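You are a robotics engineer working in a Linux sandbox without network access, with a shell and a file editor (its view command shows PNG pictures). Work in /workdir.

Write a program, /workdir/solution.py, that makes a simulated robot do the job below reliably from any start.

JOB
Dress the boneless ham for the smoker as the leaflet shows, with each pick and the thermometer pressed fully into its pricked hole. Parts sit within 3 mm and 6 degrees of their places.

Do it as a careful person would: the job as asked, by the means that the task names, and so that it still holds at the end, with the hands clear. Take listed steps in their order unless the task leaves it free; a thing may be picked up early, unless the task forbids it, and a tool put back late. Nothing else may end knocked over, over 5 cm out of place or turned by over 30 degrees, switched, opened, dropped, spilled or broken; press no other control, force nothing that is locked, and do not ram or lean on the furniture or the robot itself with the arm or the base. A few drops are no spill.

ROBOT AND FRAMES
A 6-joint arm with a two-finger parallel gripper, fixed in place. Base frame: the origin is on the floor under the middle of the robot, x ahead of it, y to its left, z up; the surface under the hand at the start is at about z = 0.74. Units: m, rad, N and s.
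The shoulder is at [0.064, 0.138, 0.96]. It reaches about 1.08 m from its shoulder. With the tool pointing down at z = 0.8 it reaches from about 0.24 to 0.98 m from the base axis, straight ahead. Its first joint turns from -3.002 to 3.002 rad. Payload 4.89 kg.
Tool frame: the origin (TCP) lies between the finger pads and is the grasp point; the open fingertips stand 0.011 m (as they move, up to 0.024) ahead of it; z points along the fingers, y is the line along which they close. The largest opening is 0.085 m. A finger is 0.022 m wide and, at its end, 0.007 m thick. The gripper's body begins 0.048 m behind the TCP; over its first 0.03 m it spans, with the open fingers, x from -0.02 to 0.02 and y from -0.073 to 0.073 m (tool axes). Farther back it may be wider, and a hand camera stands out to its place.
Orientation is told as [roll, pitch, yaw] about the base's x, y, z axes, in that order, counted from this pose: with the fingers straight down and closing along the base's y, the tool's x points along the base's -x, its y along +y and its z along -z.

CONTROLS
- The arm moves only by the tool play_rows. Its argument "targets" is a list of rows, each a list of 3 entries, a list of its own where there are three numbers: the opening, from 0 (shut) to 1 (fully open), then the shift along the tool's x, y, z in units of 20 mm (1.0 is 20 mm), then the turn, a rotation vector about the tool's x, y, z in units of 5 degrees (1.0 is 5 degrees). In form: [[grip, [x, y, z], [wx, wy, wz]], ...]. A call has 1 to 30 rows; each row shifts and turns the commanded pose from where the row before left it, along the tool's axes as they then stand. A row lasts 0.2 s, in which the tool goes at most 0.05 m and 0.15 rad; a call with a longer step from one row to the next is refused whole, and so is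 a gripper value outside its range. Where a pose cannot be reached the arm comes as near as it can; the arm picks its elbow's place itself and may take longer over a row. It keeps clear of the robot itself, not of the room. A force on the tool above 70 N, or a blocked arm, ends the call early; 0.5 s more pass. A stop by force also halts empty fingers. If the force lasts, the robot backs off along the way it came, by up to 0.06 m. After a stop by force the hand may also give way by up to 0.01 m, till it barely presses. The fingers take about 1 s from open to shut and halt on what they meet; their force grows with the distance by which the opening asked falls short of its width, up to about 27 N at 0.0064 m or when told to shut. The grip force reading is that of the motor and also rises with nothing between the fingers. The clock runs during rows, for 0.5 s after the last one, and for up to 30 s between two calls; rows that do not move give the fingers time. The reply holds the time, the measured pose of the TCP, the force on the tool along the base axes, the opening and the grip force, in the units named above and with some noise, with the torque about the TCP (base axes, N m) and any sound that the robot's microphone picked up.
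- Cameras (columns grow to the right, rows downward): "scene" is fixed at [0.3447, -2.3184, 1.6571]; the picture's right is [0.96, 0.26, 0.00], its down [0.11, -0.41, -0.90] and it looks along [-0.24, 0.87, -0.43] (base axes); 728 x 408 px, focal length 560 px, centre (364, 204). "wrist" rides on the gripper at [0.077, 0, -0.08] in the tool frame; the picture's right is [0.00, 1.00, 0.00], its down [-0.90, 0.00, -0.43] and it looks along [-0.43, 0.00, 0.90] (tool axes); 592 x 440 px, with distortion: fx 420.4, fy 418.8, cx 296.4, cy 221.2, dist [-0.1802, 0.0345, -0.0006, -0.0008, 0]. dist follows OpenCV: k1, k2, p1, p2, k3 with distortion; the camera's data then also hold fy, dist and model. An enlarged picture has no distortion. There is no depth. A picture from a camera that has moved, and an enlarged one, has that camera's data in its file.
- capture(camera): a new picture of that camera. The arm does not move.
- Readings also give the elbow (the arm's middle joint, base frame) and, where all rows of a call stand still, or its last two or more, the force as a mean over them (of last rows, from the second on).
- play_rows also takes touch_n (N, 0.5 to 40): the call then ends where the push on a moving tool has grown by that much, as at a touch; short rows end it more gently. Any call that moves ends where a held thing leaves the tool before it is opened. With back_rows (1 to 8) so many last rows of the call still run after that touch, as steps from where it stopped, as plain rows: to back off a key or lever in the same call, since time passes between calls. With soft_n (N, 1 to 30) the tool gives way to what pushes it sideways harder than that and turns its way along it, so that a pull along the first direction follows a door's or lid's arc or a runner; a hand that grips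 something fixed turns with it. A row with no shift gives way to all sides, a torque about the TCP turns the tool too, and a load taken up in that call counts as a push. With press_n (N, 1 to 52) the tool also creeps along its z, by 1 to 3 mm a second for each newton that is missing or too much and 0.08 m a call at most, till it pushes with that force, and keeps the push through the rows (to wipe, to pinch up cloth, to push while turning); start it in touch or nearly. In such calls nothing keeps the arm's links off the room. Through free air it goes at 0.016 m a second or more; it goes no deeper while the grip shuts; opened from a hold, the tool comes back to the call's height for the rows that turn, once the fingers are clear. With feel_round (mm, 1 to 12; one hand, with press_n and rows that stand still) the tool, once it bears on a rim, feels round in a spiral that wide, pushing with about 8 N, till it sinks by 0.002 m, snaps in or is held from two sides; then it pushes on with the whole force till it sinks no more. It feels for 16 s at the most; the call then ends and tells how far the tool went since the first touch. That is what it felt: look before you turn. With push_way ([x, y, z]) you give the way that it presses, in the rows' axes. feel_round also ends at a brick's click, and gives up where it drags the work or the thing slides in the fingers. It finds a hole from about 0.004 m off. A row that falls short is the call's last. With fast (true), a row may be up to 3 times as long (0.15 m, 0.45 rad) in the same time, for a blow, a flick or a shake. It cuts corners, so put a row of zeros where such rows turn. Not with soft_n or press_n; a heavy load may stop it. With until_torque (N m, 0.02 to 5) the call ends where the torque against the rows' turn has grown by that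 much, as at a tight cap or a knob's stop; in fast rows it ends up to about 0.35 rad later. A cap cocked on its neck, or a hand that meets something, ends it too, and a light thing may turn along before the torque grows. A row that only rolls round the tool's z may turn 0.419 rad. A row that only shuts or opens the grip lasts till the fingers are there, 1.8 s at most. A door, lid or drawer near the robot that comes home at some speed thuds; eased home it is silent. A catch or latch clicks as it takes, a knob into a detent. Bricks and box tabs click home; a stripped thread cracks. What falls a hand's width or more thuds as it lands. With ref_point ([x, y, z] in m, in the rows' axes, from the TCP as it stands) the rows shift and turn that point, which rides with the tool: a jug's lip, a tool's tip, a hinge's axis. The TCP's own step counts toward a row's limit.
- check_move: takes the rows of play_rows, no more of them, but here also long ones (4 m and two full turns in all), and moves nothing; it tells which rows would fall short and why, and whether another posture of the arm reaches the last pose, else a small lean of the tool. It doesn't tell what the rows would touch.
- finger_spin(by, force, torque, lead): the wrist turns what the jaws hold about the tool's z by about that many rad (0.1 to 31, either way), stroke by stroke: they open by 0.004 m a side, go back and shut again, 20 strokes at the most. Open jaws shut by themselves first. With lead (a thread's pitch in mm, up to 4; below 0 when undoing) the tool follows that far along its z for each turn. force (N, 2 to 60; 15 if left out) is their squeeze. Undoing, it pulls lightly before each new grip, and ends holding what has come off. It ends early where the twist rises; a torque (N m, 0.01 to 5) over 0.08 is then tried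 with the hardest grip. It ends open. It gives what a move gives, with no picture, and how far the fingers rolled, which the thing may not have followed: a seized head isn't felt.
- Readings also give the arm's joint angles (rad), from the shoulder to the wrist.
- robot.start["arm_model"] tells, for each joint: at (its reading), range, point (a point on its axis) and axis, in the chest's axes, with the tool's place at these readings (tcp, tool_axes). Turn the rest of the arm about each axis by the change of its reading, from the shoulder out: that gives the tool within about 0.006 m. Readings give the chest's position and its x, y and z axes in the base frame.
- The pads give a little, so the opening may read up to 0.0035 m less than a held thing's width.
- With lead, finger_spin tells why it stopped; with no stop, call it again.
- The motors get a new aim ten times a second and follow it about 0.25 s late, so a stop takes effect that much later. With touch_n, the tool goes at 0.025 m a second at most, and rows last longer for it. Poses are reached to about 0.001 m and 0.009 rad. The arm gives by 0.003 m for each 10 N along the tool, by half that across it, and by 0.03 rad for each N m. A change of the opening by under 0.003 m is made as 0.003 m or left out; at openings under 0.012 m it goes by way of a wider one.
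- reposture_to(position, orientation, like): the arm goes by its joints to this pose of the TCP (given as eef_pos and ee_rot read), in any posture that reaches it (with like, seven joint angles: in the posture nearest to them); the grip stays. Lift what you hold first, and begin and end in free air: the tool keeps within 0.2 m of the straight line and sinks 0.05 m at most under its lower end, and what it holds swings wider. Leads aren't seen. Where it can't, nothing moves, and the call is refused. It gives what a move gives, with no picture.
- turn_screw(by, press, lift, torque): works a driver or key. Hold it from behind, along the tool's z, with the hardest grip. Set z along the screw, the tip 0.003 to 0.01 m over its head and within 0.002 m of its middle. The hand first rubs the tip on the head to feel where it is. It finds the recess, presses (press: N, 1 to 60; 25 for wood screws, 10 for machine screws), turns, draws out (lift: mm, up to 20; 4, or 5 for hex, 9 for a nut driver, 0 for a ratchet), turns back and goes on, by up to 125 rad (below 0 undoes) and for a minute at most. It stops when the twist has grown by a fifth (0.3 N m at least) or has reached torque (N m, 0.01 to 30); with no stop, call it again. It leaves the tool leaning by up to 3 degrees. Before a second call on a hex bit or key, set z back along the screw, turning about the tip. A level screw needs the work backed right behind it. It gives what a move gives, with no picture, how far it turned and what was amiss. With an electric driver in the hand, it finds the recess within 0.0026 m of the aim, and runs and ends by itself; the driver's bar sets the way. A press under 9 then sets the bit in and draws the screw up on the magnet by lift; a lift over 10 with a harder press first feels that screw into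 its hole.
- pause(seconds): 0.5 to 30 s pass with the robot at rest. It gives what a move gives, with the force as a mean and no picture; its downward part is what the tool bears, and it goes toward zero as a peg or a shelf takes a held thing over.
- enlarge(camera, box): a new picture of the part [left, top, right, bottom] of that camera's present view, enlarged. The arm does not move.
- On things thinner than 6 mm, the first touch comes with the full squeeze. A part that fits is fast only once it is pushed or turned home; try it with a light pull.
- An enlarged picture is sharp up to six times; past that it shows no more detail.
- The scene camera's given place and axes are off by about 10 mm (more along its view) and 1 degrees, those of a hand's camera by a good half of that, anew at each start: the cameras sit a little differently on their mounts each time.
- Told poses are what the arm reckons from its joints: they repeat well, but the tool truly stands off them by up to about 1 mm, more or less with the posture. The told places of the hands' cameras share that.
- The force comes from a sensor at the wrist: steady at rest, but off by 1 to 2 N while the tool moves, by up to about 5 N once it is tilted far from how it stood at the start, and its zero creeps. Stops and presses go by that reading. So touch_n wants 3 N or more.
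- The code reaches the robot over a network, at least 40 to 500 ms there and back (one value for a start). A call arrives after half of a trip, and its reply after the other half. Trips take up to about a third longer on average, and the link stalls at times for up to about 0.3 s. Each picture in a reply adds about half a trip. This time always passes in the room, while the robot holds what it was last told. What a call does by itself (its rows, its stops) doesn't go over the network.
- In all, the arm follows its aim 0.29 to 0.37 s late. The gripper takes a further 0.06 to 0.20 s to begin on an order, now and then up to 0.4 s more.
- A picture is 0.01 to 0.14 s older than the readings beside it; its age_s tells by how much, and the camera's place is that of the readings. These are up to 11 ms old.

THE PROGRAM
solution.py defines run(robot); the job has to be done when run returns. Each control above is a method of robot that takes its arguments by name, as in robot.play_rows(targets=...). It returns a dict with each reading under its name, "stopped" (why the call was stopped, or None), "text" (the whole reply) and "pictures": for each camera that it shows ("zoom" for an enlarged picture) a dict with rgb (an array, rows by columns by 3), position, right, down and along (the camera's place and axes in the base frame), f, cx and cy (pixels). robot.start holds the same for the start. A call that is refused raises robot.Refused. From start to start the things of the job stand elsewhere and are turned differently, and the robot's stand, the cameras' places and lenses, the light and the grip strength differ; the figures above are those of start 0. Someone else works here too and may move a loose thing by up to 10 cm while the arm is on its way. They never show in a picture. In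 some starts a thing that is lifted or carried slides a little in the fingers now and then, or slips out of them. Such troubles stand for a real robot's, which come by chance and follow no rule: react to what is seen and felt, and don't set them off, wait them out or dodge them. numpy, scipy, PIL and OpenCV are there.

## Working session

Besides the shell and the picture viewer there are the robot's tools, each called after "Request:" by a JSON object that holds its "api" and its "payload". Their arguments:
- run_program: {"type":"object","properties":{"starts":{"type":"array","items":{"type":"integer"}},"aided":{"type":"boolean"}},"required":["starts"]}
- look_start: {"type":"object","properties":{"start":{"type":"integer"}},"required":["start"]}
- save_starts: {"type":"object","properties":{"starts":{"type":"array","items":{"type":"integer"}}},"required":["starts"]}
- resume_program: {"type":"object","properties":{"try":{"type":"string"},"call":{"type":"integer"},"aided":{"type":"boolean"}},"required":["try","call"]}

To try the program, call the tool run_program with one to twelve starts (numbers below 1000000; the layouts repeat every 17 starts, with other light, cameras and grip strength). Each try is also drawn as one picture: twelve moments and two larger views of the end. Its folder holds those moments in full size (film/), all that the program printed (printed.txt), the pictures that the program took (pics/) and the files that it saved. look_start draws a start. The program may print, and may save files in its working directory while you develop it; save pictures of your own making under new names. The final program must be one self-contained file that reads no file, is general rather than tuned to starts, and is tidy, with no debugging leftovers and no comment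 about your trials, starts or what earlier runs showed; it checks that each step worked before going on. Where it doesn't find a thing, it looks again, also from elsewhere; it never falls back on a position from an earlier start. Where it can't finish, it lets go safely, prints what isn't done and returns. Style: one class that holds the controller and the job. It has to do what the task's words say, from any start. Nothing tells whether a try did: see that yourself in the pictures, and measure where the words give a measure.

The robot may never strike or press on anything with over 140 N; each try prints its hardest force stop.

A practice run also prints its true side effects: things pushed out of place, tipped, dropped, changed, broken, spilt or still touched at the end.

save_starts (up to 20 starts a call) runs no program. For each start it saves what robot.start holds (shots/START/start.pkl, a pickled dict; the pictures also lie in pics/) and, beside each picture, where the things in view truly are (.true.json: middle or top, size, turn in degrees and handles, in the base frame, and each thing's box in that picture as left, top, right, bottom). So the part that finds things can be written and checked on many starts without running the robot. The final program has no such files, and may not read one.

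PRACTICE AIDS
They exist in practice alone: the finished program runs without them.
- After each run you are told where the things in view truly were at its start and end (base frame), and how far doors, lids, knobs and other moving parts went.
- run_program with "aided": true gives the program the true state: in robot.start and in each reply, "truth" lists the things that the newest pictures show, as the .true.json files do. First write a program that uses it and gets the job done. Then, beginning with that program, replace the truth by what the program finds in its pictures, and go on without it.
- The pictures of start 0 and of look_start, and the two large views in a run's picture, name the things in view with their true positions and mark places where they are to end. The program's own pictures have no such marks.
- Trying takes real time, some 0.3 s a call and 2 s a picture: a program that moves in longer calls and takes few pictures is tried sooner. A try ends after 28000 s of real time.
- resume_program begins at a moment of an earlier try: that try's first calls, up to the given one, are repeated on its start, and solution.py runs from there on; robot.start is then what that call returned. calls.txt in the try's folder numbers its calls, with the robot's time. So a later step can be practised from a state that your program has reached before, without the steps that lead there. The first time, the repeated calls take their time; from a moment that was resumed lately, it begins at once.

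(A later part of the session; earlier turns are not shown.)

Request:
{"api": "run_program", "payload": {"starts": [0,2,3,5,6,7,8,9,10,13,14,16], "aided": true}}

```text
start 0: the program ran to its end; ended at 1285 s after 493 calls; force stops 0; side effects: none; picture: runs/018_start0/film.png
truly, at the start (base frame, m): pineapple ring middle [0.292, 0.712, 0.758], turned -76.0 degrees; pineapple ring middle [0.216, 0.457, 0.758], turned 38.0 degrees; pineapple ring middle [0.129, 0.563, 0.758], turned -64.0 degrees; cherry pick middle [0.623, 0.045, 0.753], turned 93.0 degrees; cherry pick middle [0.557, 0.285, 0.764], turned -53.0 degrees; cherry pick middle [0.578, 0.093, 0.764], turned -2.0 degrees; cherry pick middle [0.726, 0.263, 0.764], turned -12.0 degrees; kumquat pick middle [0.41, 0.138, 0.75], turned 97.0 degrees; kumquat pick middle [0.523, 0.06, 0.752], turned -48.0 degrees; kumquat pick middle [0.452, 0.18, 0.762], turned 125.0 degrees; kumquat pick middle [0.618, 0.348, 0.764], turned 115.0 degrees; meat thermometer middle [0.678, 0.118, 0.758], turned 179.0 degrees; carving board middle [0.422, 0.387, 0.773], turned -45.0 degrees; boneless ham middle [0.429, 0.394, 0.797], turned -45.0 degrees
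truly, at the end (base frame, m): pineapple ring middle [0.43, 0.453, 0.848], turned 4.0 degrees; pineapple ring middle [0.488, 0.393, 0.848], turned -107.0 degrees; pineapple ring middle [0.372, 0.393, 0.848], turned -14.0 degrees; pineapple ring middle [0.43, 0.334, 0.848], turned -140.0 degrees; cherry pick middle [0.429, 0.335, 0.842], turned 93.0 degrees; cherry pick middle [0.371, 0.394, 0.842], turned 118.0 degrees; cherry pick middle [0.488, 0.394, 0.842], turned 113.0 degrees; cherry pick middle [0.429, 0.453, 0.842], turned 157.0 degrees; kumquat pick middle [0.371, 0.453, 0.846], turned 166.0 degrees; kumquat pick middle [0.483, 0.448, 0.846], turned -142.0 degrees; kumquat pick middle [0.488, 0.335, 0.846], turned 126.0 degrees; kumquat pick middle [0.376, 0.34, 0.846], turned 166.0 degrees; meat thermometer middle [0.43, 0.394, 0.845], turned -162.0 degrees; boneless ham middle [0.429, 0.394, 0.797], turned -45.0 degrees; carving board middle [0.422, 0.387, 0.773], turned -45.0 degrees; ham garnish leaflet middle [0.604, 0.619, 0.873], turned -50.0 degrees
truly, parts that move: brown carton left bottom flap turns from 90 (shut) to 0 (open) degrees: 0 at the start, 0 to 0 on the way, 0 at the end; brown carton front bottom flap turns from 90 (shut) to 0 (open) degrees: 0 at the start, 0 to 0 on the way, 0 at the end; brown carton back bottom flap turns from 90 (shut) to 0 (open) degrees: 0 at the start, 0 to 0 on the way, 0 at the end; brown carton left wall turns from 90 (shut) to 0 (open) degrees: 2 at the start, 2 to 2 on the way, 2 at the end; brown carton back wall turns from 90 (shut) to 0 (open) degrees: 178 at the start, 178 to 178 on the way, 178 at the end

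start 2: the program ran to its end; ended at 1161 s after 454 calls; force stops 0; side effects: none; picture: runs/018_start2/film.png
truly, at the start (base frame, m): pineapple ring middle [0.202, 0.665, 0.758], turned -9.0 degrees; pineapple ring middle [0.153, 0.467, 0.758], turned 11.0 degrees; pineapple ring middle [0.041, 0.591, 0.758], turned 9.0 degrees; cherry pick middle [0.544, 0.092, 0.764], turned -142.0 degrees; cherry pick middle [0.437, 0.123, 0.764], turned -155.0 degrees; cherry pick middle [0.383, 0.144, 0.764], turned 103.0 degrees; cherry pick middle [0.614, 0.333, 0.764], turned -59.0 degrees; kumquat pick middle [0.596, 0.044, 0.751], turned 54.0 degrees; kumquat pick middle [0.651, 0.116, 0.751], turned -128.0 degrees; kumquat pick middle [0.516, 0.049, 0.762], turned 39.0 degrees; kumquat pick middle [0.662, 0.238, 0.762], turned -123.0 degrees; meat thermometer middle [0.554, 0.251, 0.799], turned -32.0 degrees
truly, at the end (base frame, m): pineapple ring middle [0.418, 0.394, 0.848], turned -68.0 degrees; pineapple ring middle [0.299, 0.394, 0.848], turned -10.0 degrees; pineapple ring middle [0.36, 0.453, 0.848], turned -34.0 degrees; pineapple ring middle [0.359, 0.335, 0.848], turned -34.0 degrees; cherry pick middle [0.359, 0.453, 0.842], turned 151.0 degrees; cherry pick middle [0.3, 0.394, 0.842], turned 151.0 degrees; cherry pick middle [0.417, 0.394, 0.842], turned 132.0 degrees; cherry pick middle [0.359, 0.335, 0.842], turned 164.0 degrees; kumquat pick middle [0.417, 0.335, 0.846], turned 167.0 degrees; kumquat pick middle [0.305, 0.34, 0.846], turned 97.0 degrees; kumquat pick middle [0.412, 0.448, 0.846], turned -175.0 degrees; kumquat pick middle [0.3, 0.453, 0.846], turned -161.0 degrees; meat thermometer middle [0.359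, 0.394, 0.845], turned -49.0 degrees; boneless ham middle [0.359, 0.394, 0.797], turned -45.0 degrees; carving board middle [0.351, 0.387, 0.773], turned -45.0 degrees; ham garnish leaflet middle [0.531, 0.627, 0.873], turned -41.0 degrees

start 3: the program ran to its end; ended at 1287 s after 543 calls; force stops 0; side effects: none; picture: runs/018_start3/film.png
truly, at the start (base frame, m): pineapple ring middle [0.47, 0.724, 0.758], turned 50.0 degrees; pineapple ring middle [0.368, 0.798, 0.758], turned -139.0 degrees; pineapple ring middle [0.313, 0.699, 0.758], turned -95.0 degrees; pineapple ring middle [0.396, 0.405, 0.756], turned -23.0 degrees; cherry pick middle [0.677, 0.318, 0.764], turned 132.0 degrees; cherry pick middle [0.523, 0.235, 0.752], turned -5.0 degrees; cherry pick middle [0.717, 0.173, 0.764], turned -33.0 degrees; cherry pick middle [0.804, 0.343, 0.764], turned -58.0 degrees; kumquat pick middle [0.481, 0.243, 0.752], turned -80.0 degrees; kumquat pick middle [0.705, 0.229, 0.764], turned 109.0 degrees; kumquat pick middle [0.838, 0.232, 0.751], turned -130.0 degrees; kumquat pick middle [0.792, 0.437, 0.764], turned -16.0 degrees; meat thermometer middle [0.661, 0.207, 0.763], turned 28.0 degrees; boneless ham middle [0.535, 0.5, 0.797], turned -45.0 degrees; carving board middle [0.528, 0.493, 0.773], turned -45.0 degrees
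truly, at the end (base frame, m): pineapple ring middle [0.478, 0.5, 0.848], turned 14.0 degrees; pineapple ring middle [0.536, 0.441, 0.848], turned -161.0 degrees; pineapple ring middle [0.535, 0.559, 0.848], turned -123.0 degrees; pineapple ring middle [0.595, 0.5, 0.848], turned -27.0 degrees; cherry pick middle [0.535, 0.441, 0.842], turned 111.0 degrees; cherry pick middle [0.594, 0.5, 0.842], turned -168.0 degrees; cherry pick middle [0.477, 0.5, 0.842], turned 114.0 degrees; cherry pick middle [0.535, 0.559, 0.842], turned 104.0 degrees; kumquat pick middle [0.594, 0.441, 0.846], turned -83.0 degrees; kumquat pick middle [0.589, 0.554, 0.846], turned 179.0 degrees; kumquat pick middle [0.482, 0.446, 0.846], turned 128.0 degrees; kumquat pick middle [0.477, 0.559, 0.846], turned -158.0 degrees; meat thermometer middle [0.535, 0.5, 0.845], turned 19.0 degrees; boneless ham middle [0.535, 0.5, 0.797], turned -45.0 degrees; carving board middle [0.528, 0.493, 0.773], turned -45.0 degrees; ham garnish leaflet middle [0.692, 0.757, 0.873], turned -45.0 degrees
truly, parts that move: brown carton left bottom flap turns from 90 (shut) to 0 (open) degrees: 0 at the start, 0 to 0 on the way, 0 at the end; brown carton front bottom flap turns from 90 (shut) to 0 (open) degrees: 0 at the start, 0 to 0 on the way, 0 at the end; brown carton back bottom flap turns from 90 (shut) to 0 (open) degrees: 0 at the start, 0 to 0 on the way, 0 at the end

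start 5: the program ran to its end; ended at 1176 s after 479 calls; force stops 0; side effects: none; picture: runs/018_start5/film.png
truly, at the start (base frame, m): pineapple ring middle [0.284, 0.68, 0.758], turned -45.0 degrees; pineapple ring middle [0.154, 0.804, 0.757], turned 175.0 degrees; pineapple ring middle [0.173, 0.554, 0.758], turned -147.0 degrees; pineapple ring middle [0.125, 0.646, 0.758], turned -121.0 degrees; cherry pick middle [0.461, 0.291, 0.792], turned -45.0 degrees; cherry pick middle [0.455, 0.169, 0.752], turned 99.0 degrees; cherry pick middle [0.568, 0.206, 0.764], turned -64.0 degrees; cherry pick middle [0.669, 0.326, 0.764], turned -61.0 degrees; kumquat pick middle [0.534, 0.149, 0.762], turned 14.0 degrees; kumquat pick middle [0.351, 0.254, 0.752], turned 66.0 degrees; kumquat pick middle [0.67, 0.191, 0.75], turned -119.0 degrees; kumquat pick middle [0.62, 0.435, 0.762], turned 29.0 degrees; meat thermometer middle [0.474, 0.246, 0.758], turned 51.0 degrees; boneless ham middle [0.394, 0.5, 0.797], turned -45.0 degrees; carving board middle [0.387, 0.493, 0.773], turned -45.0 degrees; ham garnish leaflet middle [0.624, 0.652, 0.873], turned -45.0 degrees
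truly, at the end (base frame, m): pineapple ring middle [0.453, 0.5, 0.848], turned -68.0 degrees; pineapple ring middle [0.395, 0.443, 0.848], turned 127.0 degrees; pineapple ring middle [0.336, 0.5, 0.848], turned 168.0 degrees; pineapple ring middle [0.394, 0.559, 0.848], turned -120.0 degrees; cherry pick middle [0.394, 0.559, 0.842], turned -8.0 degrees; cherry pick middle [0.335, 0.5, 0.842], turned 6.0 degrees; cherry pick middle [0.453, 0.5, 0.842], turned 117.0 degrees; cherry pick middle [0.394, 0.441, 0.842], turned 149.0 degrees; kumquat pick middle [0.448, 0.554, 0.846], turned -124.0 degrees; kumquat pick middle [0.335, 0.559, 0.846], turned 175.0 degrees; kumquat pick middle [0.453, 0.441, 0.846], turned 142.0 degrees; kumquat pick middle [0.34, 0.446, 0.846], turned 161.0 degrees; meat thermometer middle [0.394, 0.5, 0.845], turned -131.0 degrees; boneless ham middle [0.394, 0.5, 0.797], turned -45.0 degrees; carving board middle [0.387, 0.493, 0.773], turned -45.0 degrees; ham garnish leaflet middle [0.624, 0.652, 0.873], turned -45.0 degrees

start 6: the program ran to its end; ended at 739 s after 322 calls; force stops 0; side effects: none; picture: runs/018_start6/film.png
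truly, at the start (base frame, m): pineapple ring middle [0.243, 0.473, 0.758], turned -51.0 degrees; pineapple ring middle [0.273, 0.687, 0.756], turned 171.0 degrees; cherry pick middle [0.543, 0.029, 0.764], turned 95.0 degrees; cherry pick middle [0.369, 0.111, 0.752], turned 44.0 degrees; cherry pick middle [0.484, 0.055, 0.764], turned -152.0 degrees; cherry pick middle [0.662, 0.264, 0.764], turned -95.0 degrees; kumquat pick middle [0.563, 0.086, 0.764], turned -58.0 degrees; kumquat pick middle [0.394, 0.136, 0.764], turned 70.0 degrees; kumquat pick middle [0.701, 0.062, 0.75], turned -146.0 degrees; kumquat pick middle [0.71, 0.122, 0.752], turned -19.0 degrees; meat thermometer middle [0.548, 0.146, 0.805], turned 103.0 degrees; boneless ham middle [0.394, 0.359, 0.797], turned -45.0 degrees; carving board middle [0.387, 0.351, 0.773], turned -45.0 degrees; ham garnish leaflet middle [0.636, 0.522, 0.873], turned -43.0 degrees
truly, at the end (base frame, m): pineapple ring middle [0.394, 0.417, 0.848], turned -80.0 degrees; pineapple ring middle [0.395, 0.302, 0.848], turned -58.0 degrees; pineapple ring middle [0.453, 0.359, 0.848], turned 40.0 degrees; pineapple ring middle [0.335, 0.36, 0.848], turned 130.0 degrees; cherry pick middle [0.394, 0.3, 0.842], turned 101.0 degrees; kumquat pick middle [0.563, 0.086, 0.764], turned -58.0 degrees; kumquat pick middle [0.394, 0.136, 0.764], turned 70.0 degrees; meat thermometer middle [0.548, 0.146, 0.805], turned 103.0 degrees; boneless ham middle [0.394, 0.359, 0.797], turned -45.0 degrees; carving board middle [0.387, 0.351, 0.773], turned -45.0 degrees
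truly, parts that move: brown carton left bottom flap turns from 90 (shut) to 0 (open) degrees: 0 at the start, 0 to 0 on the way, 0 at the end; brown carton front bottom flap turns from 90 (shut) to 0 (open) degrees: 0 at the start, 0 to 0 on the way, 0 at the end; brown carton back bottom flap turns from 90 (shut) to 0 (open) degrees: 0 at the start, 0 to 0 on the way, 0 at the end; brown carton left wall turns from 90 (shut) to 0 (open) degrees: 2 at the start, 2 to 2 on the way, 2 at the end; brown carton back wall turns from 90 (shut) to 0 (open) degrees: 178 at the start, 178 to 178 on the way, 178 at the end

start 7: the program ran to its end; ended at 1311 s after 532 calls; force stops 0; side effects: none; picture: runs/018_start7/film.png
truly, at the start (base frame, m): pineapple ring middle [0.452, 0.634, 0.758], turned 25.0 degrees; pineapple ring middle [0.25, 0.485, 0.757], turned -60.0 degrees; pineapple ring middle [0.344, 0.528, 0.758], turned -45.0 degrees; pineapple ring middle [0.333, 0.672, 0.758], turned 78.0 degrees; cherry pick middle [0.704, 0.163, 0.764], turned -177.0 degrees; cherry pick middle [0.721, 0.079, 0.764], turned 155.0 degrees; cherry pick middle [0.597, 0.172, 0.764], turned 47.0 degrees; kumquat pick middle [0.522, 0.212, 0.76], turned -19.0 degrees; kumquat pick middle [0.627, 0.07, 0.752], turned -156.0 degrees; kumquat pick middle [0.781, 0.366, 0.764], turned -146.0 degrees; meat thermometer middle [0.815, 0.168, 0.758], turned 84.0 degrees
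truly, at the end (base frame, m): pineapple ring middle [0.536, 0.488, 0.848], turned -4.0 degrees; pineapple ring middle [0.536, 0.37, 0.848], turned -98.0 degrees; pineapple ring middle [0.477, 0.43, 0.848], turned -91.0 degrees; pineapple ring middle [0.595, 0.429, 0.848], turned 47.0 degrees; cherry pick middle [0.535, 0.371, 0.842], turned -162.0 degrees; cherry pick middle [0.594, 0.429, 0.842], turned 148.0 degrees; cherry pick middle [0.535, 0.488, 0.842], turned 65.0 degrees; cherry pick middle [0.477, 0.429, 0.842], turned 158.0 degrees; kumquat pick middle [0.477, 0.488, 0.846], turned 152.0 degrees; kumquat pick middle [0.482, 0.376, 0.846], turned 158.0 degrees; kumquat pick middle [0.594, 0.371, 0.846], turned 156.0 degrees; kumquat pick middle [0.589, 0.483, 0.846], turned -119.0 degrees; meat thermometer middle [0.535, 0.429, 0.845], turned 139.0 degrees; boneless ham middle [0.535, 0.429, 0.797], turned -45.0 degrees; carving board middle [0.528, 0.422, 0.773], turned -45.0 degrees; ham garnish leaflet middle [0.694, 0.681, 0.873], turned -41.0 degrees

start 8: the program ran to its end; ended at 1278 s after 513 calls; force stops 0; side effects: none; picture: runs/018_start8/film.png
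truly, at the start (base frame, m): pineapple ring middle [0.284, 0.61, 0.758], turned -45.0 degrees; pineapple ring middle [0.218, 0.707, 0.758], turned -33.0 degrees; pineapple ring middle [0.159, 0.482, 0.758], turned -64.0 degrees; pineapple ring middle [0.077, 0.627, 0.758], turned -81.0 degrees; cherry pick middle [0.39, 0.166, 0.752], turned 68.0 degrees; cherry pick middle [0.39, 0.244, 0.764], turned 135.0 degrees; cherry pick middle [0.454, 0.258, 0.764], turned 139.0 degrees; cherry pick middle [0.709, 0.24, 0.764], turned 162.0 degrees; kumquat pick middle [0.549, 0.132, 0.764], turned 41.0 degrees; kumquat pick middle [0.476, 0.065, 0.752], turned -111.0 degrees; kumquat pick middle [0.636, 0.351, 0.762], turned -144.0 degrees; meat thermometer middle [0.66, 0.122, 0.757], turned 9.0 degrees; boneless ham middle [0.394, 0.429, 0.797], turned -45.0 degrees; carving board middle [0.387, 0.422, 0.773], turned -45.0 degrees; ham garnish leaflet middle [0.57, 0.648, 0.873], turned -43.0 degrees
truly, at the end (base frame, m): pineapple ring middle [0.395, 0.371, 0.848], turned -68.0 degrees; pineapple ring middle [0.337, 0.43, 0.848], turned -69.0 degrees; pineapple ring middle [0.454, 0.429, 0.848], turned -93.0 degrees; pineapple ring middle [0.395, 0.488, 0.848], turned -81.0 degrees; cherry pick middle [0.394, 0.371, 0.842], turned 59.0 degrees; cherry pick middle [0.394, 0.488, 0.842], turned 154.0 degrees; cherry pick middle [0.335, 0.429, 0.842], turned 154.0 degrees; cherry pick middle [0.453, 0.429, 0.842], turned 150.0 degrees; kumquat pick middle [0.453, 0.371, 0.846], turned 179.0 degrees; kumquat pick middle [0.34, 0.375, 0.846], turned 166.0 degrees; kumquat pick middle [0.448, 0.483, 0.846], turned 2.0 degrees; kumquat pick middle [0.335, 0.488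, 0.846], turned -174.0 degrees; meat thermometer middle [0.394, 0.429, 0.845], turned 146.0 degrees; boneless ham middle [0.394, 0.429, 0.797], turned -45.0 degrees; carving board middle [0.387, 0.422, 0.773], turned -45.0 degrees; ham garnish leaflet middle [0.57, 0.648, 0.873], turned -43.0 degrees

start 9: the program ran to its end; ended at 1145 s after 474 calls; force stops 0; side effects: none; picture: runs/018_start9/film.png
truly, at the start (base frame, m): pineapple ring middle [0.176, 0.418, 0.758], turned 162.0 degrees; pineapple ring middle [0.41, 0.188, 0.758], turned 142.0 degrees; pineapple ring middle [0.327, 0.603, 0.758], turned 2.0 degrees; cherry pick middle [0.501, 0.129, 0.764], turned 12.0 degrees; cherry pick middle [0.572, 0.033, 0.764], turned 159.0 degrees; cherry pick middle [0.656, -0.01, 0.764], turned -160.0 degrees; cherry pick middle [0.795, 0.228, 0.753], turned 135.0 degrees; kumquat pick middle [0.698, 0.021, 0.762], turned -52.0 degrees; kumquat pick middle [0.461, 0.11, 0.753], turned -116.0 degrees; kumquat pick middle [0.585, 0.091, 0.762], turned -50.0 degrees; meat thermometer middle [0.799, -0.017, 0.751], turned -52.0 degrees
truly, at the end (base frame, m): pineapple ring middle [0.5, 0.382, 0.848], turned -75.0 degrees; pineapple ring middle [0.44, 0.323, 0.848], turned 124.0 degrees; pineapple ring middle [0.559, 0.322, 0.848], turned 150.0 degrees; pineapple ring middle [0.5, 0.264, 0.848], turned -35.0 degrees; cherry pick middle [0.5, 0.382, 0.842], turned 71.0 degrees; cherry pick middle [0.559, 0.323, 0.842], turned 151.0 degrees; cherry pick middle [0.441, 0.323, 0.842], turned 33.0 degrees; cherry pick middle [0.5, 0.264, 0.842], turned 82.0 degrees; kumquat pick middle [0.554, 0.377, 0.846], turned -173.0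 degrees; kumquat pick middle [0.441, 0.382, 0.846], turned -112.0 degrees; kumquat pick middle [0.446, 0.269, 0.846], turned -174.0 degrees; kumquat pick middle [0.559, 0.264, 0.846], turned -110.0 degrees; meat thermometer middle [0.5, 0.323, 0.845], turned -49.0 degrees; boneless ham middle [0.5, 0.323, 0.797], turned -45.0 degrees; carving board middle [0.493, 0.316, 0.773], turned -45.0 degrees; ham garnish leaflet middle [0.693, 0.539, 0.873], turned -48.0 degrees

start 10: the program ran to its end; ended at 1240 s after 519 calls; force stops 0; side effects: none; picture: runs/018_start10/film.png
truly, at the start (base frame, m): pineapple ring middle [0.39, 0.716, 0.758], turned -45.0 degrees; pineapple ring middle [0.327, 0.846, 0.758], turned 79.0 degrees; pineapple ring middle [0.313, 0.484, 0.756], turned -150.0 degrees; cherry pick middle [0.63, 0.24, 0.764], turned -99.0 degrees; cherry pick middle [0.666, 0.202, 0.764], turned -154.0 degrees; cherry pick middle [0.57, 0.208, 0.752], turned 31.0 degrees; kumquat pick middle [0.665, 0.262, 0.764], turned 103.0 degrees; kumquat pick middle [0.444, 0.334, 0.752], turned -178.0 degrees; kumquat pick middle [0.776, 0.197, 0.752], turned -2.0 degrees; kumquat pick middle [0.791, 0.352, 0.764], turned 167.0 degrees; meat thermometer middle [0.535, 0.271, 0.758], turned 34.0 degrees
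truly, at the end (base frame, m): pineapple ring middle [0.501, 0.477, 0.848], turned -73.0 degrees; pineapple ring middle [0.442, 0.534, 0.848], turned 33.0 degrees; pineapple ring middle [0.501, 0.594, 0.848], turned 35.0 degrees; pineapple ring middle [0.559, 0.535, 0.848], turned -164.0 degrees; cherry pick middle [0.5, 0.477, 0.842], turned 91.0 degrees; cherry pick middle [0.5, 0.594, 0.842], turned 159.0 degrees; cherry pick middle [0.559, 0.535, 0.842], turned 61.0 degrees; cherry pick middle [0.441, 0.535, 0.842], turned -139.0 degrees; kumquat pick middle [0.554, 0.589, 0.846], turned -163.0 degrees; kumquat pick middle [0.446, 0.482, 0.846], turned 7.0 degrees; kumquat pick middle [0.559, 0.477, 0.846], turned -74.0 degrees; kumquat pick middle [0.441, 0.594, 0.846], turned -146.0 degrees; meat thermometer middle [0.5, 0.536, 0.845], turned 108.0 degrees; boneless ham middle [0.5, 0.535, 0.797], turned -45.0 degrees; carving board middle [0.493, 0.528, 0.773], turned -45.0 degrees; ham garnish leaflet middle [0.709, 0.736, 0.873], turned -47.0 degrees

start 13: the program ran to its end; ended at 1032 s after 449 calls; force stops 0; side effects: none; picture: runs/018_start13/film.png
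truly, at the start (base frame, m): pineapple ring middle [0.355, 0.68, 0.758], turned -45.0 degrees; pineapple ring middle [0.361, 0.807, 0.757], turned -115.0 degrees; pineapple ring middle [0.164, 0.57, 0.757], turned -53.0 degrees; pineapple ring middle [0.216, 0.738, 0.758], turned 109.0 degrees; cherry pick middle [0.678, 0.13, 0.752], turned 57.0 degrees; cherry pick middle [0.746, 0.204, 0.75], turned -146.0 degrees; cherry pick middle [0.551, 0.211, 0.764], turned -114.0 degrees; cherry pick middle [0.5, 0.653, 0.764], turned 50.0 degrees; kumquat pick middle [0.539, 0.185, 0.752], turned 111.0 degrees; kumquat pick middle [0.437, 0.249, 0.752], turned 20.0 degrees; meat thermometer middle [0.622, 0.172, 0.763], turned -106.0 degrees; boneless ham middle [0.465, 0.5, 0.797], turned -45.0 degrees
truly, at the end (base frame, m): pineapple ring middle [0.465, 0.559, 0.848], turned -23.0 degrees; pineapple ring middle [0.464, 0.442, 0.848], turned -130.0 degrees; pineapple ring middle [0.406, 0.501, 0.848], turned -56.0 degrees; pineapple ring middle [0.523, 0.501, 0.848], turned 79.0 degrees; cherry pick middle [0.465, 0.559, 0.842], turned 17.0 degrees; cherry pick middle [0.465, 0.441, 0.842], turned 77.0 degrees; cherry pick middle [0.406, 0.5, 0.842], turned 164.0 degrees; cherry pick middle [0.523, 0.5, 0.842], turned 165.0 degrees; kumquat pick middle [0.406, 0.559, 0.846], turned -43.0 degrees; kumquat pick middle [0.411, 0.446, 0.846], turned 166.0 degrees; kumquat pick middle [0.518, 0.554, 0.846], turned -86.0 degrees; kumquat pick middle [0.523, 0.441, 0.846], turned 152.0 degrees; meat thermometer middle [0.465, 0.5, 0.845], turned -87.0 degrees; boneless ham middle [0.465, 0.5, 0.797], turned -45.0 degrees; carving board middle [0.458, 0.493, 0.773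], turned -45.0 degrees; ham garnish leaflet middle [0.698, 0.672, 0.873], turned -44.0 degrees
truly, parts that move: brown carton back bottom flap turns from 90 (shut) to 0 (open) degrees: 0 at the start, 0 to 0 on the way, 0 at the end; brown carton front bottom flap turns from 90 (shut) to 0 (open) degrees: 0 at the start, 0 to 0 on the way, 0 at the end

start 14: the program ran to its end; ended at 2325 s after 700 calls; force stops 0; side effects: garnish ring3 broken; picture: runs/018_start14/film.png
truly, at the start (base frame, m): pineapple ring middle [0.249, 0.645, 0.758], turned -45.0 degrees; pineapple ring middle [0.217, 0.75, 0.758], turned -146.0 degrees; pineapple ring middle [0.051, 0.552, 0.758], turned 147.0 degrees; pineapple ring middle [0.1, 0.677, 0.758], turned 20.0 degrees; cherry pick middle [0.386, 0.182, 0.751], turned 127.0 degrees; cherry pick middle [0.332, 0.224, 0.752], turned -25.0 degrees; cherry pick middle [0.569, 0.434, 0.765], turned 73.0 degrees; kumquat pick middle [0.541, 0.154, 0.764], turned 115.0 degrees; kumquat pick middle [0.413, 0.142, 0.75], turned 102.0 degrees; kumquat pick middle [0.608, 0.132, 0.752], turned 9.0 degrees; kumquat pick middle [0.713, 0.363, 0.752], turned 33.0 degrees; meat thermometer middle [0.644, 0.158, 0.758], turned -61.0 degrees; boneless ham middle [0.359, 0.465, 0.797], turned -45.0 degrees
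truly, at the end (base frame, m): pineapple ring middle [0.418, 0.464, 0.848], turned -68.0 degrees; pineapple ring middle [0.358, 0.524, 0.848], turned -145.0 degrees; pineapple ring middle [0.359, 0.406, 0.848], turned 108.0 degrees; pineapple ring middle [0.207, 0.922, 0.746], turned 4.0 degrees; kumquat pick middle [0.541, 0.155, 0.764], turned 114.0 degrees; kumquat pick middle [0.413, 0.142, 0.75], turned 102.0 degrees; kumquat pick middle [0.713, 0.363, 0.752], turned 33.0 degrees; meat thermometer middle [0.642, 0.157, 0.758], turned -89.0 degrees; ham garnish leaflet middle [0.511, 0.731, 0.873], turned -41.0 degrees

start 16: the program ran to its end; ended at 958 s after 402 calls; force stops 0; side effects: none; picture: runs/018_start16/film.png
truly, at the start (base frame, m): pineapple ring middle [0.461, 0.645, 0.758], turned -45.0 degrees; pineapple ring middle [0.43, 0.779, 0.758], turned -53.0 degrees; pineapple ring middle [0.315, 0.51, 0.758], turned 41.0 degrees; pineapple ring middle [0.226, 0.647, 0.758], turned -76.0 degrees; cherry pick middle [0.63, 0.162, 0.752], turned 38.0 degrees; cherry pick middle [0.689, 0.138, 0.764], turned 84.0 degrees; cherry pick middle [0.723, 0.341, 0.792], turned -45.0 degrees; cherry pick middle [0.84, 0.261, 0.764], turned 37.0 degrees; kumquat pick middle [0.759, 0.152, 0.762], turned 71.0 degrees; kumquat pick middle [0.828, 0.185, 0.762], turned -96.0 degrees; kumquat pick middle [0.542, 0.252, 0.752], turned -24.0 degrees; kumquat pick middle [0.728, 0.5, 0.764], turned -2.0 degrees; meat thermometer middle [0.595, 0.23, 0.758], turned 69.0 degrees; boneless ham middle [0.571, 0.465, 0.797], turned -45.0 degrees; carving board middle [0.564, 0.457, 0.773], turned -45.0 degrees
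truly, at the end (base frame, m): pineapple ring middle [0.571, 0.524, 0.848], turned -75.0 degrees; pineapple ring middle [0.513, 0.465, 0.848], turned -99.0 degrees; pineapple ring middle [0.572, 0.405, 0.848], turned 18.0 degrees; pineapple ring middle [0.631, 0.464, 0.848], turned -114.0 degrees; cherry pick middle [0.512, 0.465, 0.842], turned 148.0 degrees; cherry pick middle [0.629, 0.465, 0.842], turned 141.0 degrees; cherry pick middle [0.571, 0.523, 0.842], turned -30.0 degrees; cherry pick middle [0.571, 0.406, 0.842], turned 159.0 degrees; kumquat pick middle [0.624, 0.518, 0.846], turned -155.0 degrees; kumquat pick middle [0.517, 0.411, 0.846], turned 173.0 degrees; kumquat pick middle [0.629, 0.406, 0.846], turned 135.0 degrees; kumquat pick middle [0.512, 0.523, 0.846], turned -152.0 degrees; meat thermometer middle [0.571, 0.465, 0.845], turned 139.0 degrees; boneless ham middle [0.571, 0.465, 0.797], turned -45.0 degrees; carving board middle [0.564, 0.458, 0.773], turned -45.0 degrees; ham garnish leaflet middle [0.816, 0.622, 0.873], turned -43.0 degrees
```

```bash
cd /workdir && python sm.py 018 | cut -c1-260 | grep -v "measure m 0.[3-9]" | grep -v "released m" | awk 'length>0' | cut -c1-230
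```

```text
018_start0 493 end t=1285 real 2074 cpu 157 |  28rDm 47rDm 66rDm 85rDm 108cPmmmmmmmxmm 160cPmm 189cLw12 206cPmmm 237cLw71 254cPmmmm 284cPmmm 319kPmm 349kPmmm 380kPmmm 411kPmmxmxmxmm 461tDmm
     248   stop: stopped in row 2: the held thing left the tool; the commanded pose is now the measured one F [-0.4  0.2  1.1]
     278 Trying again: the cherry can't be made out in the hand.
018_start2 454 end t=1161 real 1921 cpu 138 |  28rDm 47rDm 66rDm 85rDm 108cPmmmmmmmxmm 160cPmm 189cPmmm 221cL 237cPmmmmxmmmxmm 294kPmmm 325kPmmm 356kPmmm 387kPmmm 422tDmm
     181 measure m 0.27 lean 36 dat [ 0.1 -0.3  0.2] dtip [ 4.6  0.2 -2.7] err [-0.8 -2.7  0.7] dtilt 6 tilt 1
     261 measure m 0.25 lean 29 dat [0.  0.2 0.1] dtip [ 7.2 -0.6 -3.3] err [-0.4 -1.6  0.8] dtilt 8 tilt 2
018_start3 543 end t=1286 real 2107 cpu 220 |  27rDmm 48rDm 67rD 99rDm 118rDm 141cPmmm 173cL 189cPmm 220cS 233cPmmm 264cPmmmm 301kPmmm 332kPmm 361kPmmxmxmm 403kPmmm 438tS 450tDmm 495t! 525t!
     81 Trying again: the jaws missed the ring.
     477 Trying again: the thermometer did not go home.
     507 Trying again: the thermometer did not go home.
018_start5 479 end t=1176 real 2009 cpu 207 |  26rDm 45rDm 64rDm 83rDm 106cPmm 136cDmm 162cPmm 192cL 208cPmm 241kPmmm 272kPmmm 303kP 335kPmmm 367kL 384kPmmm 419tDmmmm 447tDmm
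     316   stop: stopped in row 9: the held thing left the tool; the commanded pose is now the measured one F [0.3 1.3 1.3]
     317 Trying again: stopped in row 9: the held thing left the tool; the commanded pose is now the measured one.
     434 measure m 0.11 lean 44 dat [0.  1.5 2.3] dtip [-3.3  4.6  5.6] err [-14.5  24.2 -11.8] dtilt -40 tilt 43
     436 measure m 0.11 lean 46 dat [-0.   2.2  9. ] dtip [-0.1  2.4  9. ] err [-13.5  21.3 -16.4] dtilt -43 tilt 43
     438 measure m 0.09 lean 53 dat [-0.   1.2 12.4] dtip [7.5 1.8 3.5] err [-15.2  22.8 -18.7] dtilt -36 tilt 43
     440 measure m 0.10 lean 51 dat [-0.  -3.5 11.3] dtip [5.1 4.3 5. ] err [-15.6  21.7 -17.8] dtilt -36 tilt 43
     440 Trying again: the thermometer can't be made out in the hand.
018_start6 322 end t=739 real 1277 cpu 121 |  26rDm 45rDm 64rDm 83rDm 106cPmmm 137cPmmxmm 173cP 206cPmmm 237cL 253cPmmmmmxmm 305k
     187   stop: stopped in row 19: the held thing left the tool; the commanded pose is now the measured on F [ 0.2 -0.8  0.4]
     188 Trying again: the cherry slipped out of the fingers.
     306 Trying again: the arm fell short.
     308 Trying again: the arm fell short.
     310 Trying again: the arm fell short.
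     312 Trying again: the arm fell short.
     314 Trying again: the arm fell short.
     316 Trying again: the arm fell short.
     318 Trying again: the arm fell short.
     320 Trying again: the arm fell short.
     320 Not done (too many tries have failed). Still to be placed: 4 x kumquat, 1 x thermometer.
018_start7 532 end t=1311 real 2098 cpu 177 |  28rDm 47rDm 66rDm 85rD 118rDm 141cPmmmmm 179cPmmm 211cPmmm 242cL 258cPmmm 294kPmm 323kP 355kPmmm 386kPmmm 418kLw79 434kPmmm 469tDmm 514t!
     96   stop: stopped in row 2: the held thing left the tool; the commanded pose is now the measured one F [ 0.4  0.2 -0.1]
     100 Trying again: the jaws missed the ring.
     336   stop: stopped in row 9: the held thing left the tool; the commanded pose is now the measured one F [-0.4 -0.4 -1.2]
     337 Trying again: stopped in row 9: the held thing left the tool; the commanded pose is now the measured one.
     496 Trying again: the thermometer did not go home.
018_start8 513 end t=1278 real 2161 cpu 209 |  26rDm 45rDm 64rDm 83rD 117rDm 140cPmmm 171cPmmm 202cPmmm 233cS 246cPmmmmxmmmxmxmm 310kPmxmxmm 349kPmm 378kPmmm 409kS 421kS 433kS 445kPmmm 480tDmm
     94   stop: stopped in row 2: the held thing left the tool; the commanded pose is now the measured one F [ 0.5 -0.2  0.7]
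     95   stop: stopped in row 2: the held thing left the tool; the commanded pose is now the measured one F [ 0.3 -0.1  0.2]
     99 Trying again: the jaws missed the ring.
     298 measure m 0.26 lean 30 dat [0.1 0.1 0.2] dtip [-0.1 -0.1  0.3] err [-1.1 -0.1  0.9] dtilt -6 tilt 7
018_start9 474 end t=1145 real 1831 cpu 155 |  28rDm 47rDm 66rDm 85rDmm 110cPmm 139cPmmm 170cPmmm 201cLw12 217cPmm 252kPmmm 283kPmmm 315kPmmm 348kLw12 364kPmmm 401t 426tL 442tDmm
     407 Trying again: the thermometer is no longer there.
018_start10 519 end t=1240 real 2097 cpu 237 |  28rDm 47rDm 66rD 98rDm 117rDm 140cPmmm 171cPmmm 202cLw71 219cPmmm 250cS 262cL 278cPmmmmmmmm 330kPmm 359kPmm 388kP 421kPmm 451kPmmm 486tDmm
     80 Trying again: the jaws missed the ring.
     401   stop: stopped in row 12: the held thing left the tool; the commanded pose is now the measured on F [ 0.4  0.3 -0.9]
     402 Trying again: stopped in row 12: the held thing left the tool; the commanded pose is now the measured one.
018_start13 449 end t=1032 real 1701 cpu 153 |  28rDm 47rDm 66rD 92rDm 112rDm 135cPmmm 166cPmm 196cPmmm 227cPmm 261kPmmm 292kPmmm 323kPmmm 356kL 372kPmm 405tDmxmxmm
     74 Trying again: the ring has moved.
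018_start14 700 end t=2325 real 3805 cpu 1106 |  26rDm 45rD 79rD 112rD 145rDm 166rDm 186rD 219rS 231rS 243rS 255rS 267rD 293rD 326rD 352rD 378rD 411rD 437rS 450rS 462rS 474rS 486rS 498rS 510rS 522rS 534rS 546rS 558rS 570rS 582rS 5
     51 examine ring m0.60 M2.10 err [-0.5 -2.2 -1.2] dtilt 1 tilt 0 moved [-0.8 -0.3 -1.7]
     56   stop: stopped in row 2: the held thing left the tool; the commanded pose is now the measured one F [0.1 0.7 0.3]
     57   stop: stopped in row 2: the held thing left the tool; the commanded pose is now the measured one F [ 0.  -0.1 -0.1]
     61 Trying again: the jaws missed the ring.
     85 examine ring m0.63 M2.19 err [-0.5 -2.4 -0.6] dtilt 1 tilt 0 moved [-0.5  0.4 -1.7]
     90   stop: stopped in row 2: the held thing left the tool; the commanded pose is now the measured one F [-0.2  0.5  0.7]
     94 Trying again: the jaws missed the ring.
     118 examine ring m0.54 M1.96 err [ 0.1 -1.5 -2. ] dtilt 2 tilt 0 moved [ 1.   0.5 -1.6]
     123   stop: stopped in row 2: the held thing left the tool; the commanded pose is now the measured one F [-0.2  0.   0.1]
     127 Trying again: the jaws missed the ring.
     156   stop: stopped in row 2: the held thing left the tool; the commanded pose is now the measured one F [-0.1  1.3  0.8]
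     198   stop: stopped in row 2: the held thing left the tool; the commanded pose is now the measured one F [-0.4  1.4  0. ]
     201 Trying again: the jaws missed the ring.
     225 examine ring m0.46 M1.74 err [ 1.4 -2.5 -3.6] dtilt 5 tilt 0 moved [ 0.9  0.2 -0.8]
     237 examine ring m0.46 M1.74 err [-1.3 -0.8 -3.7] dtilt 9 tilt 0 moved [-3.   2.2 -0.1]
     249 examine ring m0.46 M1.77 err [ 1.  -1.6 -3.2] dtilt 4 tilt 0 moved [ 1.7 -0.2  0.5]
     261 examine ring m0.46 M1.52 err [ 1.  -1.3 -4.3] dtilt 12 tilt 0 moved [-1.5  0.1 -1.1]
     273 examine ring m0.47 M1.78 err [-1.5 -0.8 -3.4] dtilt 1 tilt 16 moved [-11.8   7.3  -2.2]
     275 Trying again: the ring has moved.
     305   stop: stopped in row 2: the held thing left the tool; the commanded pose is now the measured one F [0.6 1.8 0.1]
     308 Trying again: the jaws missed the ring.
     332 examine ring m0.43 M1.69 err [-2.2 -1.5 -2.9] dtilt 3 tilt 15 moved [-2.4  0.5 -0.9]
     334 Trying again: the ring has moved.
     358 examine ring m0.43 M1.68 err [-2.8 -1.6 -1.5] dtilt 4 tilt 15 moved [-2.5  2.8  3.1]
     360 Trying again: the ring has moved.
     384 examine ring m0.45 M1.74 err [-2.2 -1.6 -3. ] dtilt 3 tilt 15 moved [-1.9  0.6 -3.3]
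     390   stop: stopped in row 2: the held thing left the tool; the commanded pose is now the measured one F [-0.4  1.1 -0.2]
     393 Trying again: the jaws missed the ring.
     417 examine ring m0.41 M1.61 err [ 0.7 -1.8 -5.4] dtilt -0 tilt 15 moved [1.2 2.1 1.9]
     419 Trying again: the ring has moved.
     443 examine ring m0.43 M1.55 err [-1.4 -0.9 -3.7] dtilt 6 tilt 0 moved [-1.4  1.8 -0.6]
     456 examine ring m0.45 M1.62 err [ 3.2 -0.9 -5.3] dtilt 6 tilt 0 moved [ 0.5 -0.6 -1.6]
     468 examine ring m0.45 M1.63 err [ 2.6 -0.4 -4.8] dtilt 6 tilt 0 moved [-0.4  0.4  0.5]
     480 examine ring m0.45 M1.62 err [ 2.3 -0.8 -4.5] dtilt 6 tilt 0 moved [1.8 2.1 0.3]
     492 examine ring m0.43 M1.57 err [ 2.3  0.2 -4.7] dtilt 6 tilt 0 moved [-0.2 -1.  -0.2]
     504 examine ring m0.43 M1.55 err [ 0.9  0.2 -5.1] dtilt 6 tilt 0 moved [-0.8  1.3 -0.4]
     516 examine ring m0.43 M1.52 err [ 0.7  0.3 -4.5] dtilt 5 tilt 0 moved [-8.4 -0.2  0.6]
     528 examine ring m0.46 M1.63 err [ 2.2 -1.2 -4.3] dtilt 5 tilt 0 moved [ 1.5 -1.5  0.2]
     540 examine ring m0.46 M1.66 err [ 1.9 -0.6 -4.6] dtilt 6 tilt 0 moved [-0.4  0.2 -0.3]
     552 examine ring m0.45 M1.59 err [ 2.3 -1.2 -5.3] dtilt 6 tilt 0 moved [-0.5 -1.8 -0.7]
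     564 examine ring m0.44 M1.60 err [ 2.8 -1.1 -4.4] dtilt 7 tilt 0 moved [-0.7  0.6  0.9]
     576 examine ring m0.39 M1.46 err [ 2.4 -1.8 -4.8] dtilt 5 tilt 0 moved [ 1.6  1.7 -0.4]
     588 examine ring m0.41 M1.59 err [ 2.3 -1.7 -6.5] dtilt 9 tilt 0 moved [ 1.2  1.1 -1.7]
     613 examine ring m0.41 M1.58 err [-2.7 -2.2 -3.9] dtilt 5 tilt 0 moved [-4.1  4.2 -5.2]
     625 examine ring m0.44 M1.63 err [-2.  -0.8 -5.2] dtilt 6 tilt 0 moved [-0.5  0.8 -1.3]
     637 examine ring m0.45 M1.73 err [ 2.7 -2.1 -4.9] dtilt 9 tilt 0 moved [ 4.6 -2.5  0.3]
     649 examine ring m0.41 M1.62 err [ 2.5 -0.6 -5.7] dtilt 5 tilt 0 moved [-0.4  1.  -0.8]
     661 examine ring m0.40 M1.59 err [ 2.  -1.1 -4.9] dtilt 7 tilt 0 moved [-0.2  3.5  0.8]
     673 examine ring m0.43 M1.68 err [ 1.7 -0.7 -4.6] dtilt 7 tilt 0 moved [ 0.5 -1.5  0.3]
     686 examine ring m0.42 M1.64 err [-0.9 -0.8 -3.9] dtilt 8 tilt 0 moved [-2.7 -3.8  0.8]
     698 examine ring m0.42 M1.65 err [-0.6 -0.8 -4.1] dtilt 7 tilt 0 moved [ 1.5  1.1 -0.2]
     698 Trying again: the hand has no room to get at the ring.
     698 Not done (too many tries have failed). Still to be placed: 1 x ring, 4 x cherry, 4 x kumquat, 1 x thermometer.
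018_start16 402 end t=958 real 1635 cpu 171 |  27rDm 46rDm 65rDm 84rDm 107cPmm 136cDmm 162cPmmm 193cLw71 209cPmm 242kPmmm 273kPmmm 304kPmmm 335kPmmm 370tDmm
     128 measure m 0.27 lean 37 dat [0.1 0.1 0.1] dtip [-1.7  0.4  1.4] err [-0.8 -0.5  1. ] dtilt 2 tilt 1
```

```bash
cd /workdir && grep -h -B3 "grips" runs/018_start*/log.txt | awk '/take/{t=$3" "$6" w"$8} /grips/{print t, $0}' | grep "^ring" | awk '{$4="";$5="";print}' | cut -c1-90 | sort | awk '{printf "%s |", $4" "$5" "$6; if(NR%3==0) print ""}' | head -30; echo; awk '$1>=45 && $1<=62 || $1>=186 && $1<=226' runs/018_start14/log.txt | cut -c1-150 | grep -v survey
```

```text
69.5>69.1:0.0 64.5>66.0:6.7  |69.5>69.1:0.1 64.5>66.5:4.6  |69.5>69.3:0.1 64.5>66.3:5.2  |
69.5>69.4:0.0 64.5>64.7:0.6 61.2>62.0:4.2 |69.5>69.4:0.1 64.5>65.5:1.8 61.2>63.2:11.1 |69.5>69.6:0.0 64.5>66.4:5.1  |
69.5>69.6:0.1 64.5>66.3:4.6  |69.5>69.6:0.2 64.5>66.8:5.2  |69.5>69.6:0.4 64.5>66.8:8.3  |
69.5>69.6:0.5 64.5>66.7:5.6  |69.5>69.6:0.6 64.5>66.7:7.9  |69.5>69.6:0.8 64.5>67.2:7.8  |
69.5>69.7:0.0 64.5>66.4:3.9  |69.5>69.7:0.4 64.5>67.1:7.0  |69.5>69.8:0.0 64.5>65.1:0.1 61.2>62.4:1.0 |
69.5>69.8:0.0 64.5>65.1:1.2 61.2>62.0:5.7 |69.5>69.8:0.0 64.5>65.1:2.4 61.2>63.2:9.9 |69.5>69.8:0.0 64.5>65.1:2.9 61.2>63.6:9.9 |
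69.5>69.8:0.0 64.5>65.1:7.7 61.2>64.0:14.9 |69.5>69.8:0.0 64.5>65.5:1.5 61.2>63.2:9.9 |69.5>69.9:0.0 64.5>65.3:0.0 61.2>61.2:0.3 |
69.5>69.9:0.0 64.5>66.4:10.0  |69.5>69.9:0.0 64.5>66.4:9.8  |69.5>69.9:0.1 64.5>65.5:1.4 61.2>63.5:7.6 |
69.5>69.9:0.2 64.5>65.5:6.5  |69.5>70.0:0.0 64.5>65.2:2.7 61.2>63.1:11.2 |69.5>70.0:0.0 64.5>66.4:4.5  |
69.5>70.0:0.0 64.5>66.5:4.7  |69.5>70.0:0.0 64.5>66.8:7.0  |69.5>70.0:0.1 64.5>66.5:10.1  |
69.5>70.0:0.1 64.5>66.5:8.4  |69.5>70.0:0.1 64.5>66.7:7.1  |69.5>70.0:0.1 64.5>67.1:7.3  |
69.5>70.0:1.2 64.5>66.8:7.8  |69.5>70.1:0.0 64.5>66.5:10.8  |69.5>70.1:0.0 64.5>66.5:8.5  |
69.5>70.1:0.0 64.5>66.8:8.5  |69.5>70.1:0.1 64.5>64.8:0.0 61.2>61.9:0.0 |69.5>70.1:0.1 64.5>66.5:4.5  |
69.5>70.1:0.1 64.5>66.5:6.0  |69.5>70.1:0.1 64.5>66.8:7.9  |69.5>70.1:0.2 64.5>66.9:8.2  |
69.5>70.1:0.8 64.5>66.8:7.1  |69.5>70.3:0.0 64.5>66.5:7.1  |69.5>70.3:0.0 64.5>67.3:8.3  |
69.5>70.3:0.1 64.5>66.5:9.9  |69.5>70.3:0.1 64.5>67.2:6.8  |69.5>70.4:0.0 64.5>66.4:6.6  |
69.5>70.4:0.0 64.5>66.8:6.6  |69.5>70.4:0.0 64.5>67.2:4.5  |69.5>70.4:0.1 64.5>66.4:8.0  |
69.5>70.4:0.1 64.5>67.2:7.2  |69.5>70.5:0.0 64.5>66.5:9.5  |69.5>70.5:0.1 64.5>66.4:7.4  |
69.5>70.5:0.1 64.5>66.7:7.7  |69.5>70.5:0.1 64.5>67.3:5.0  |69.5>70.6:0.0 64.5>66.3:10.8  |

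45 released m0.61 off [ 1.  -0.8 -0. ] letgo [ 0.6 -0.2  1.6] err [-0.9 -1.4 -0.9] dtilt 0 tilt 0
45 == advance ring [2, 3, 4] t=115
51 examine ring m0.60 M2.10 err [-0.5 -2.2 -1.2] dtilt 1 tilt 0 moved [-0.8 -0.3 -1.7]
51 take ring cost 0.7 D w 70 open 84 lean -1 ay 0.00 tilt 0 
54   feel 6.0 True [ 1.2  0.7 -0.3] F [0.7 0.2 0.5]
56   stop: stopped in row 2: the held thing left the tool; the commanded pose is now the measured one F [0.1 0.7 0.3]
57   stop: stopped in row 2: the held thing left the tool; the commanded pose is now the measured one F [ 0.  -0.1 -0.1]
59   grips  69.5>69.8:0.0 64.5>65.1:2.4 61.2>63.2:9.9
61 Trying again: the jaws missed the ring.
186 released m0.55 off [ 1.1 -0.3 -0. ] letgo [0.1 0.4 1.8] err [-0.3 -1.4 -0.5] dtilt 1 tilt 0
186 == advance ring [4] t=474
192 examine ring m0.51 M1.90 err [-1.3 -1.2 -1.6] dtilt 3 tilt 0 moved [-0.2  0.1  1.1]
192 take ring cost 1.0 D w 70 open 84 lean 3 ay 0.00 tilt 0 
195   feel 6.0 True [ 0.6 -0.3  0.3] F [0.2 0.9 0.1]
198   stop: stopped in row 2: the held thing left the tool; the commanded pose is now the measured one F [-0.4  1.4  0. ]
199   grips  69.5>69.8:0.0 64.5>65.1:0.1 61.2>62.4:1.0
201 Trying again: the jaws missed the ring.
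219 == advance ring [4] t=542
225 examine ring m0.46 M1.74 err [ 1.4 -2.5 -3.6] dtilt 5 tilt 0 moved [ 0.9  0.2 -0.8]
225 sweep ring [-19.8 -19.8   0. ] 0
```

```bash
cd /workdir && ls && wc -l src/* && cat build.sh
```

```text
base.py
build.sh
cal.py
dev.py
dev_common.py
e1.py
e2.py
e3.py
ed.py
exp1.py
exp2.py
exp3.py
g1.py
g2.py
g3.py
g4.py
h.py
lay.py
lib.py
m.py
mock.py
mont.py
only.py
pics
runs
shots
show.py
sm.py
solution.py
src
start0
t1.py
t10.py
t11.py
t12.py
t13.py
t14.py
t15.py
t16.py
t17.py
t18.py
t19.py
t2.py
t20.py
t21.py
t22.py
t23.py
t24.py
t3.py
t4.py
t5.py
t6.py
t7.py
t8.py
t9.py
tmp
  331 src/00_head.py
  205 src/10_move.py
  256 src/20_see.py
  294 src/25_parts.py
  171 src/30_look.py
  243 src/40_plan.py
  273 src/50_job.py
 1773 total
#!/bin/bash
cat src/*.py "$@" > solution.py
```

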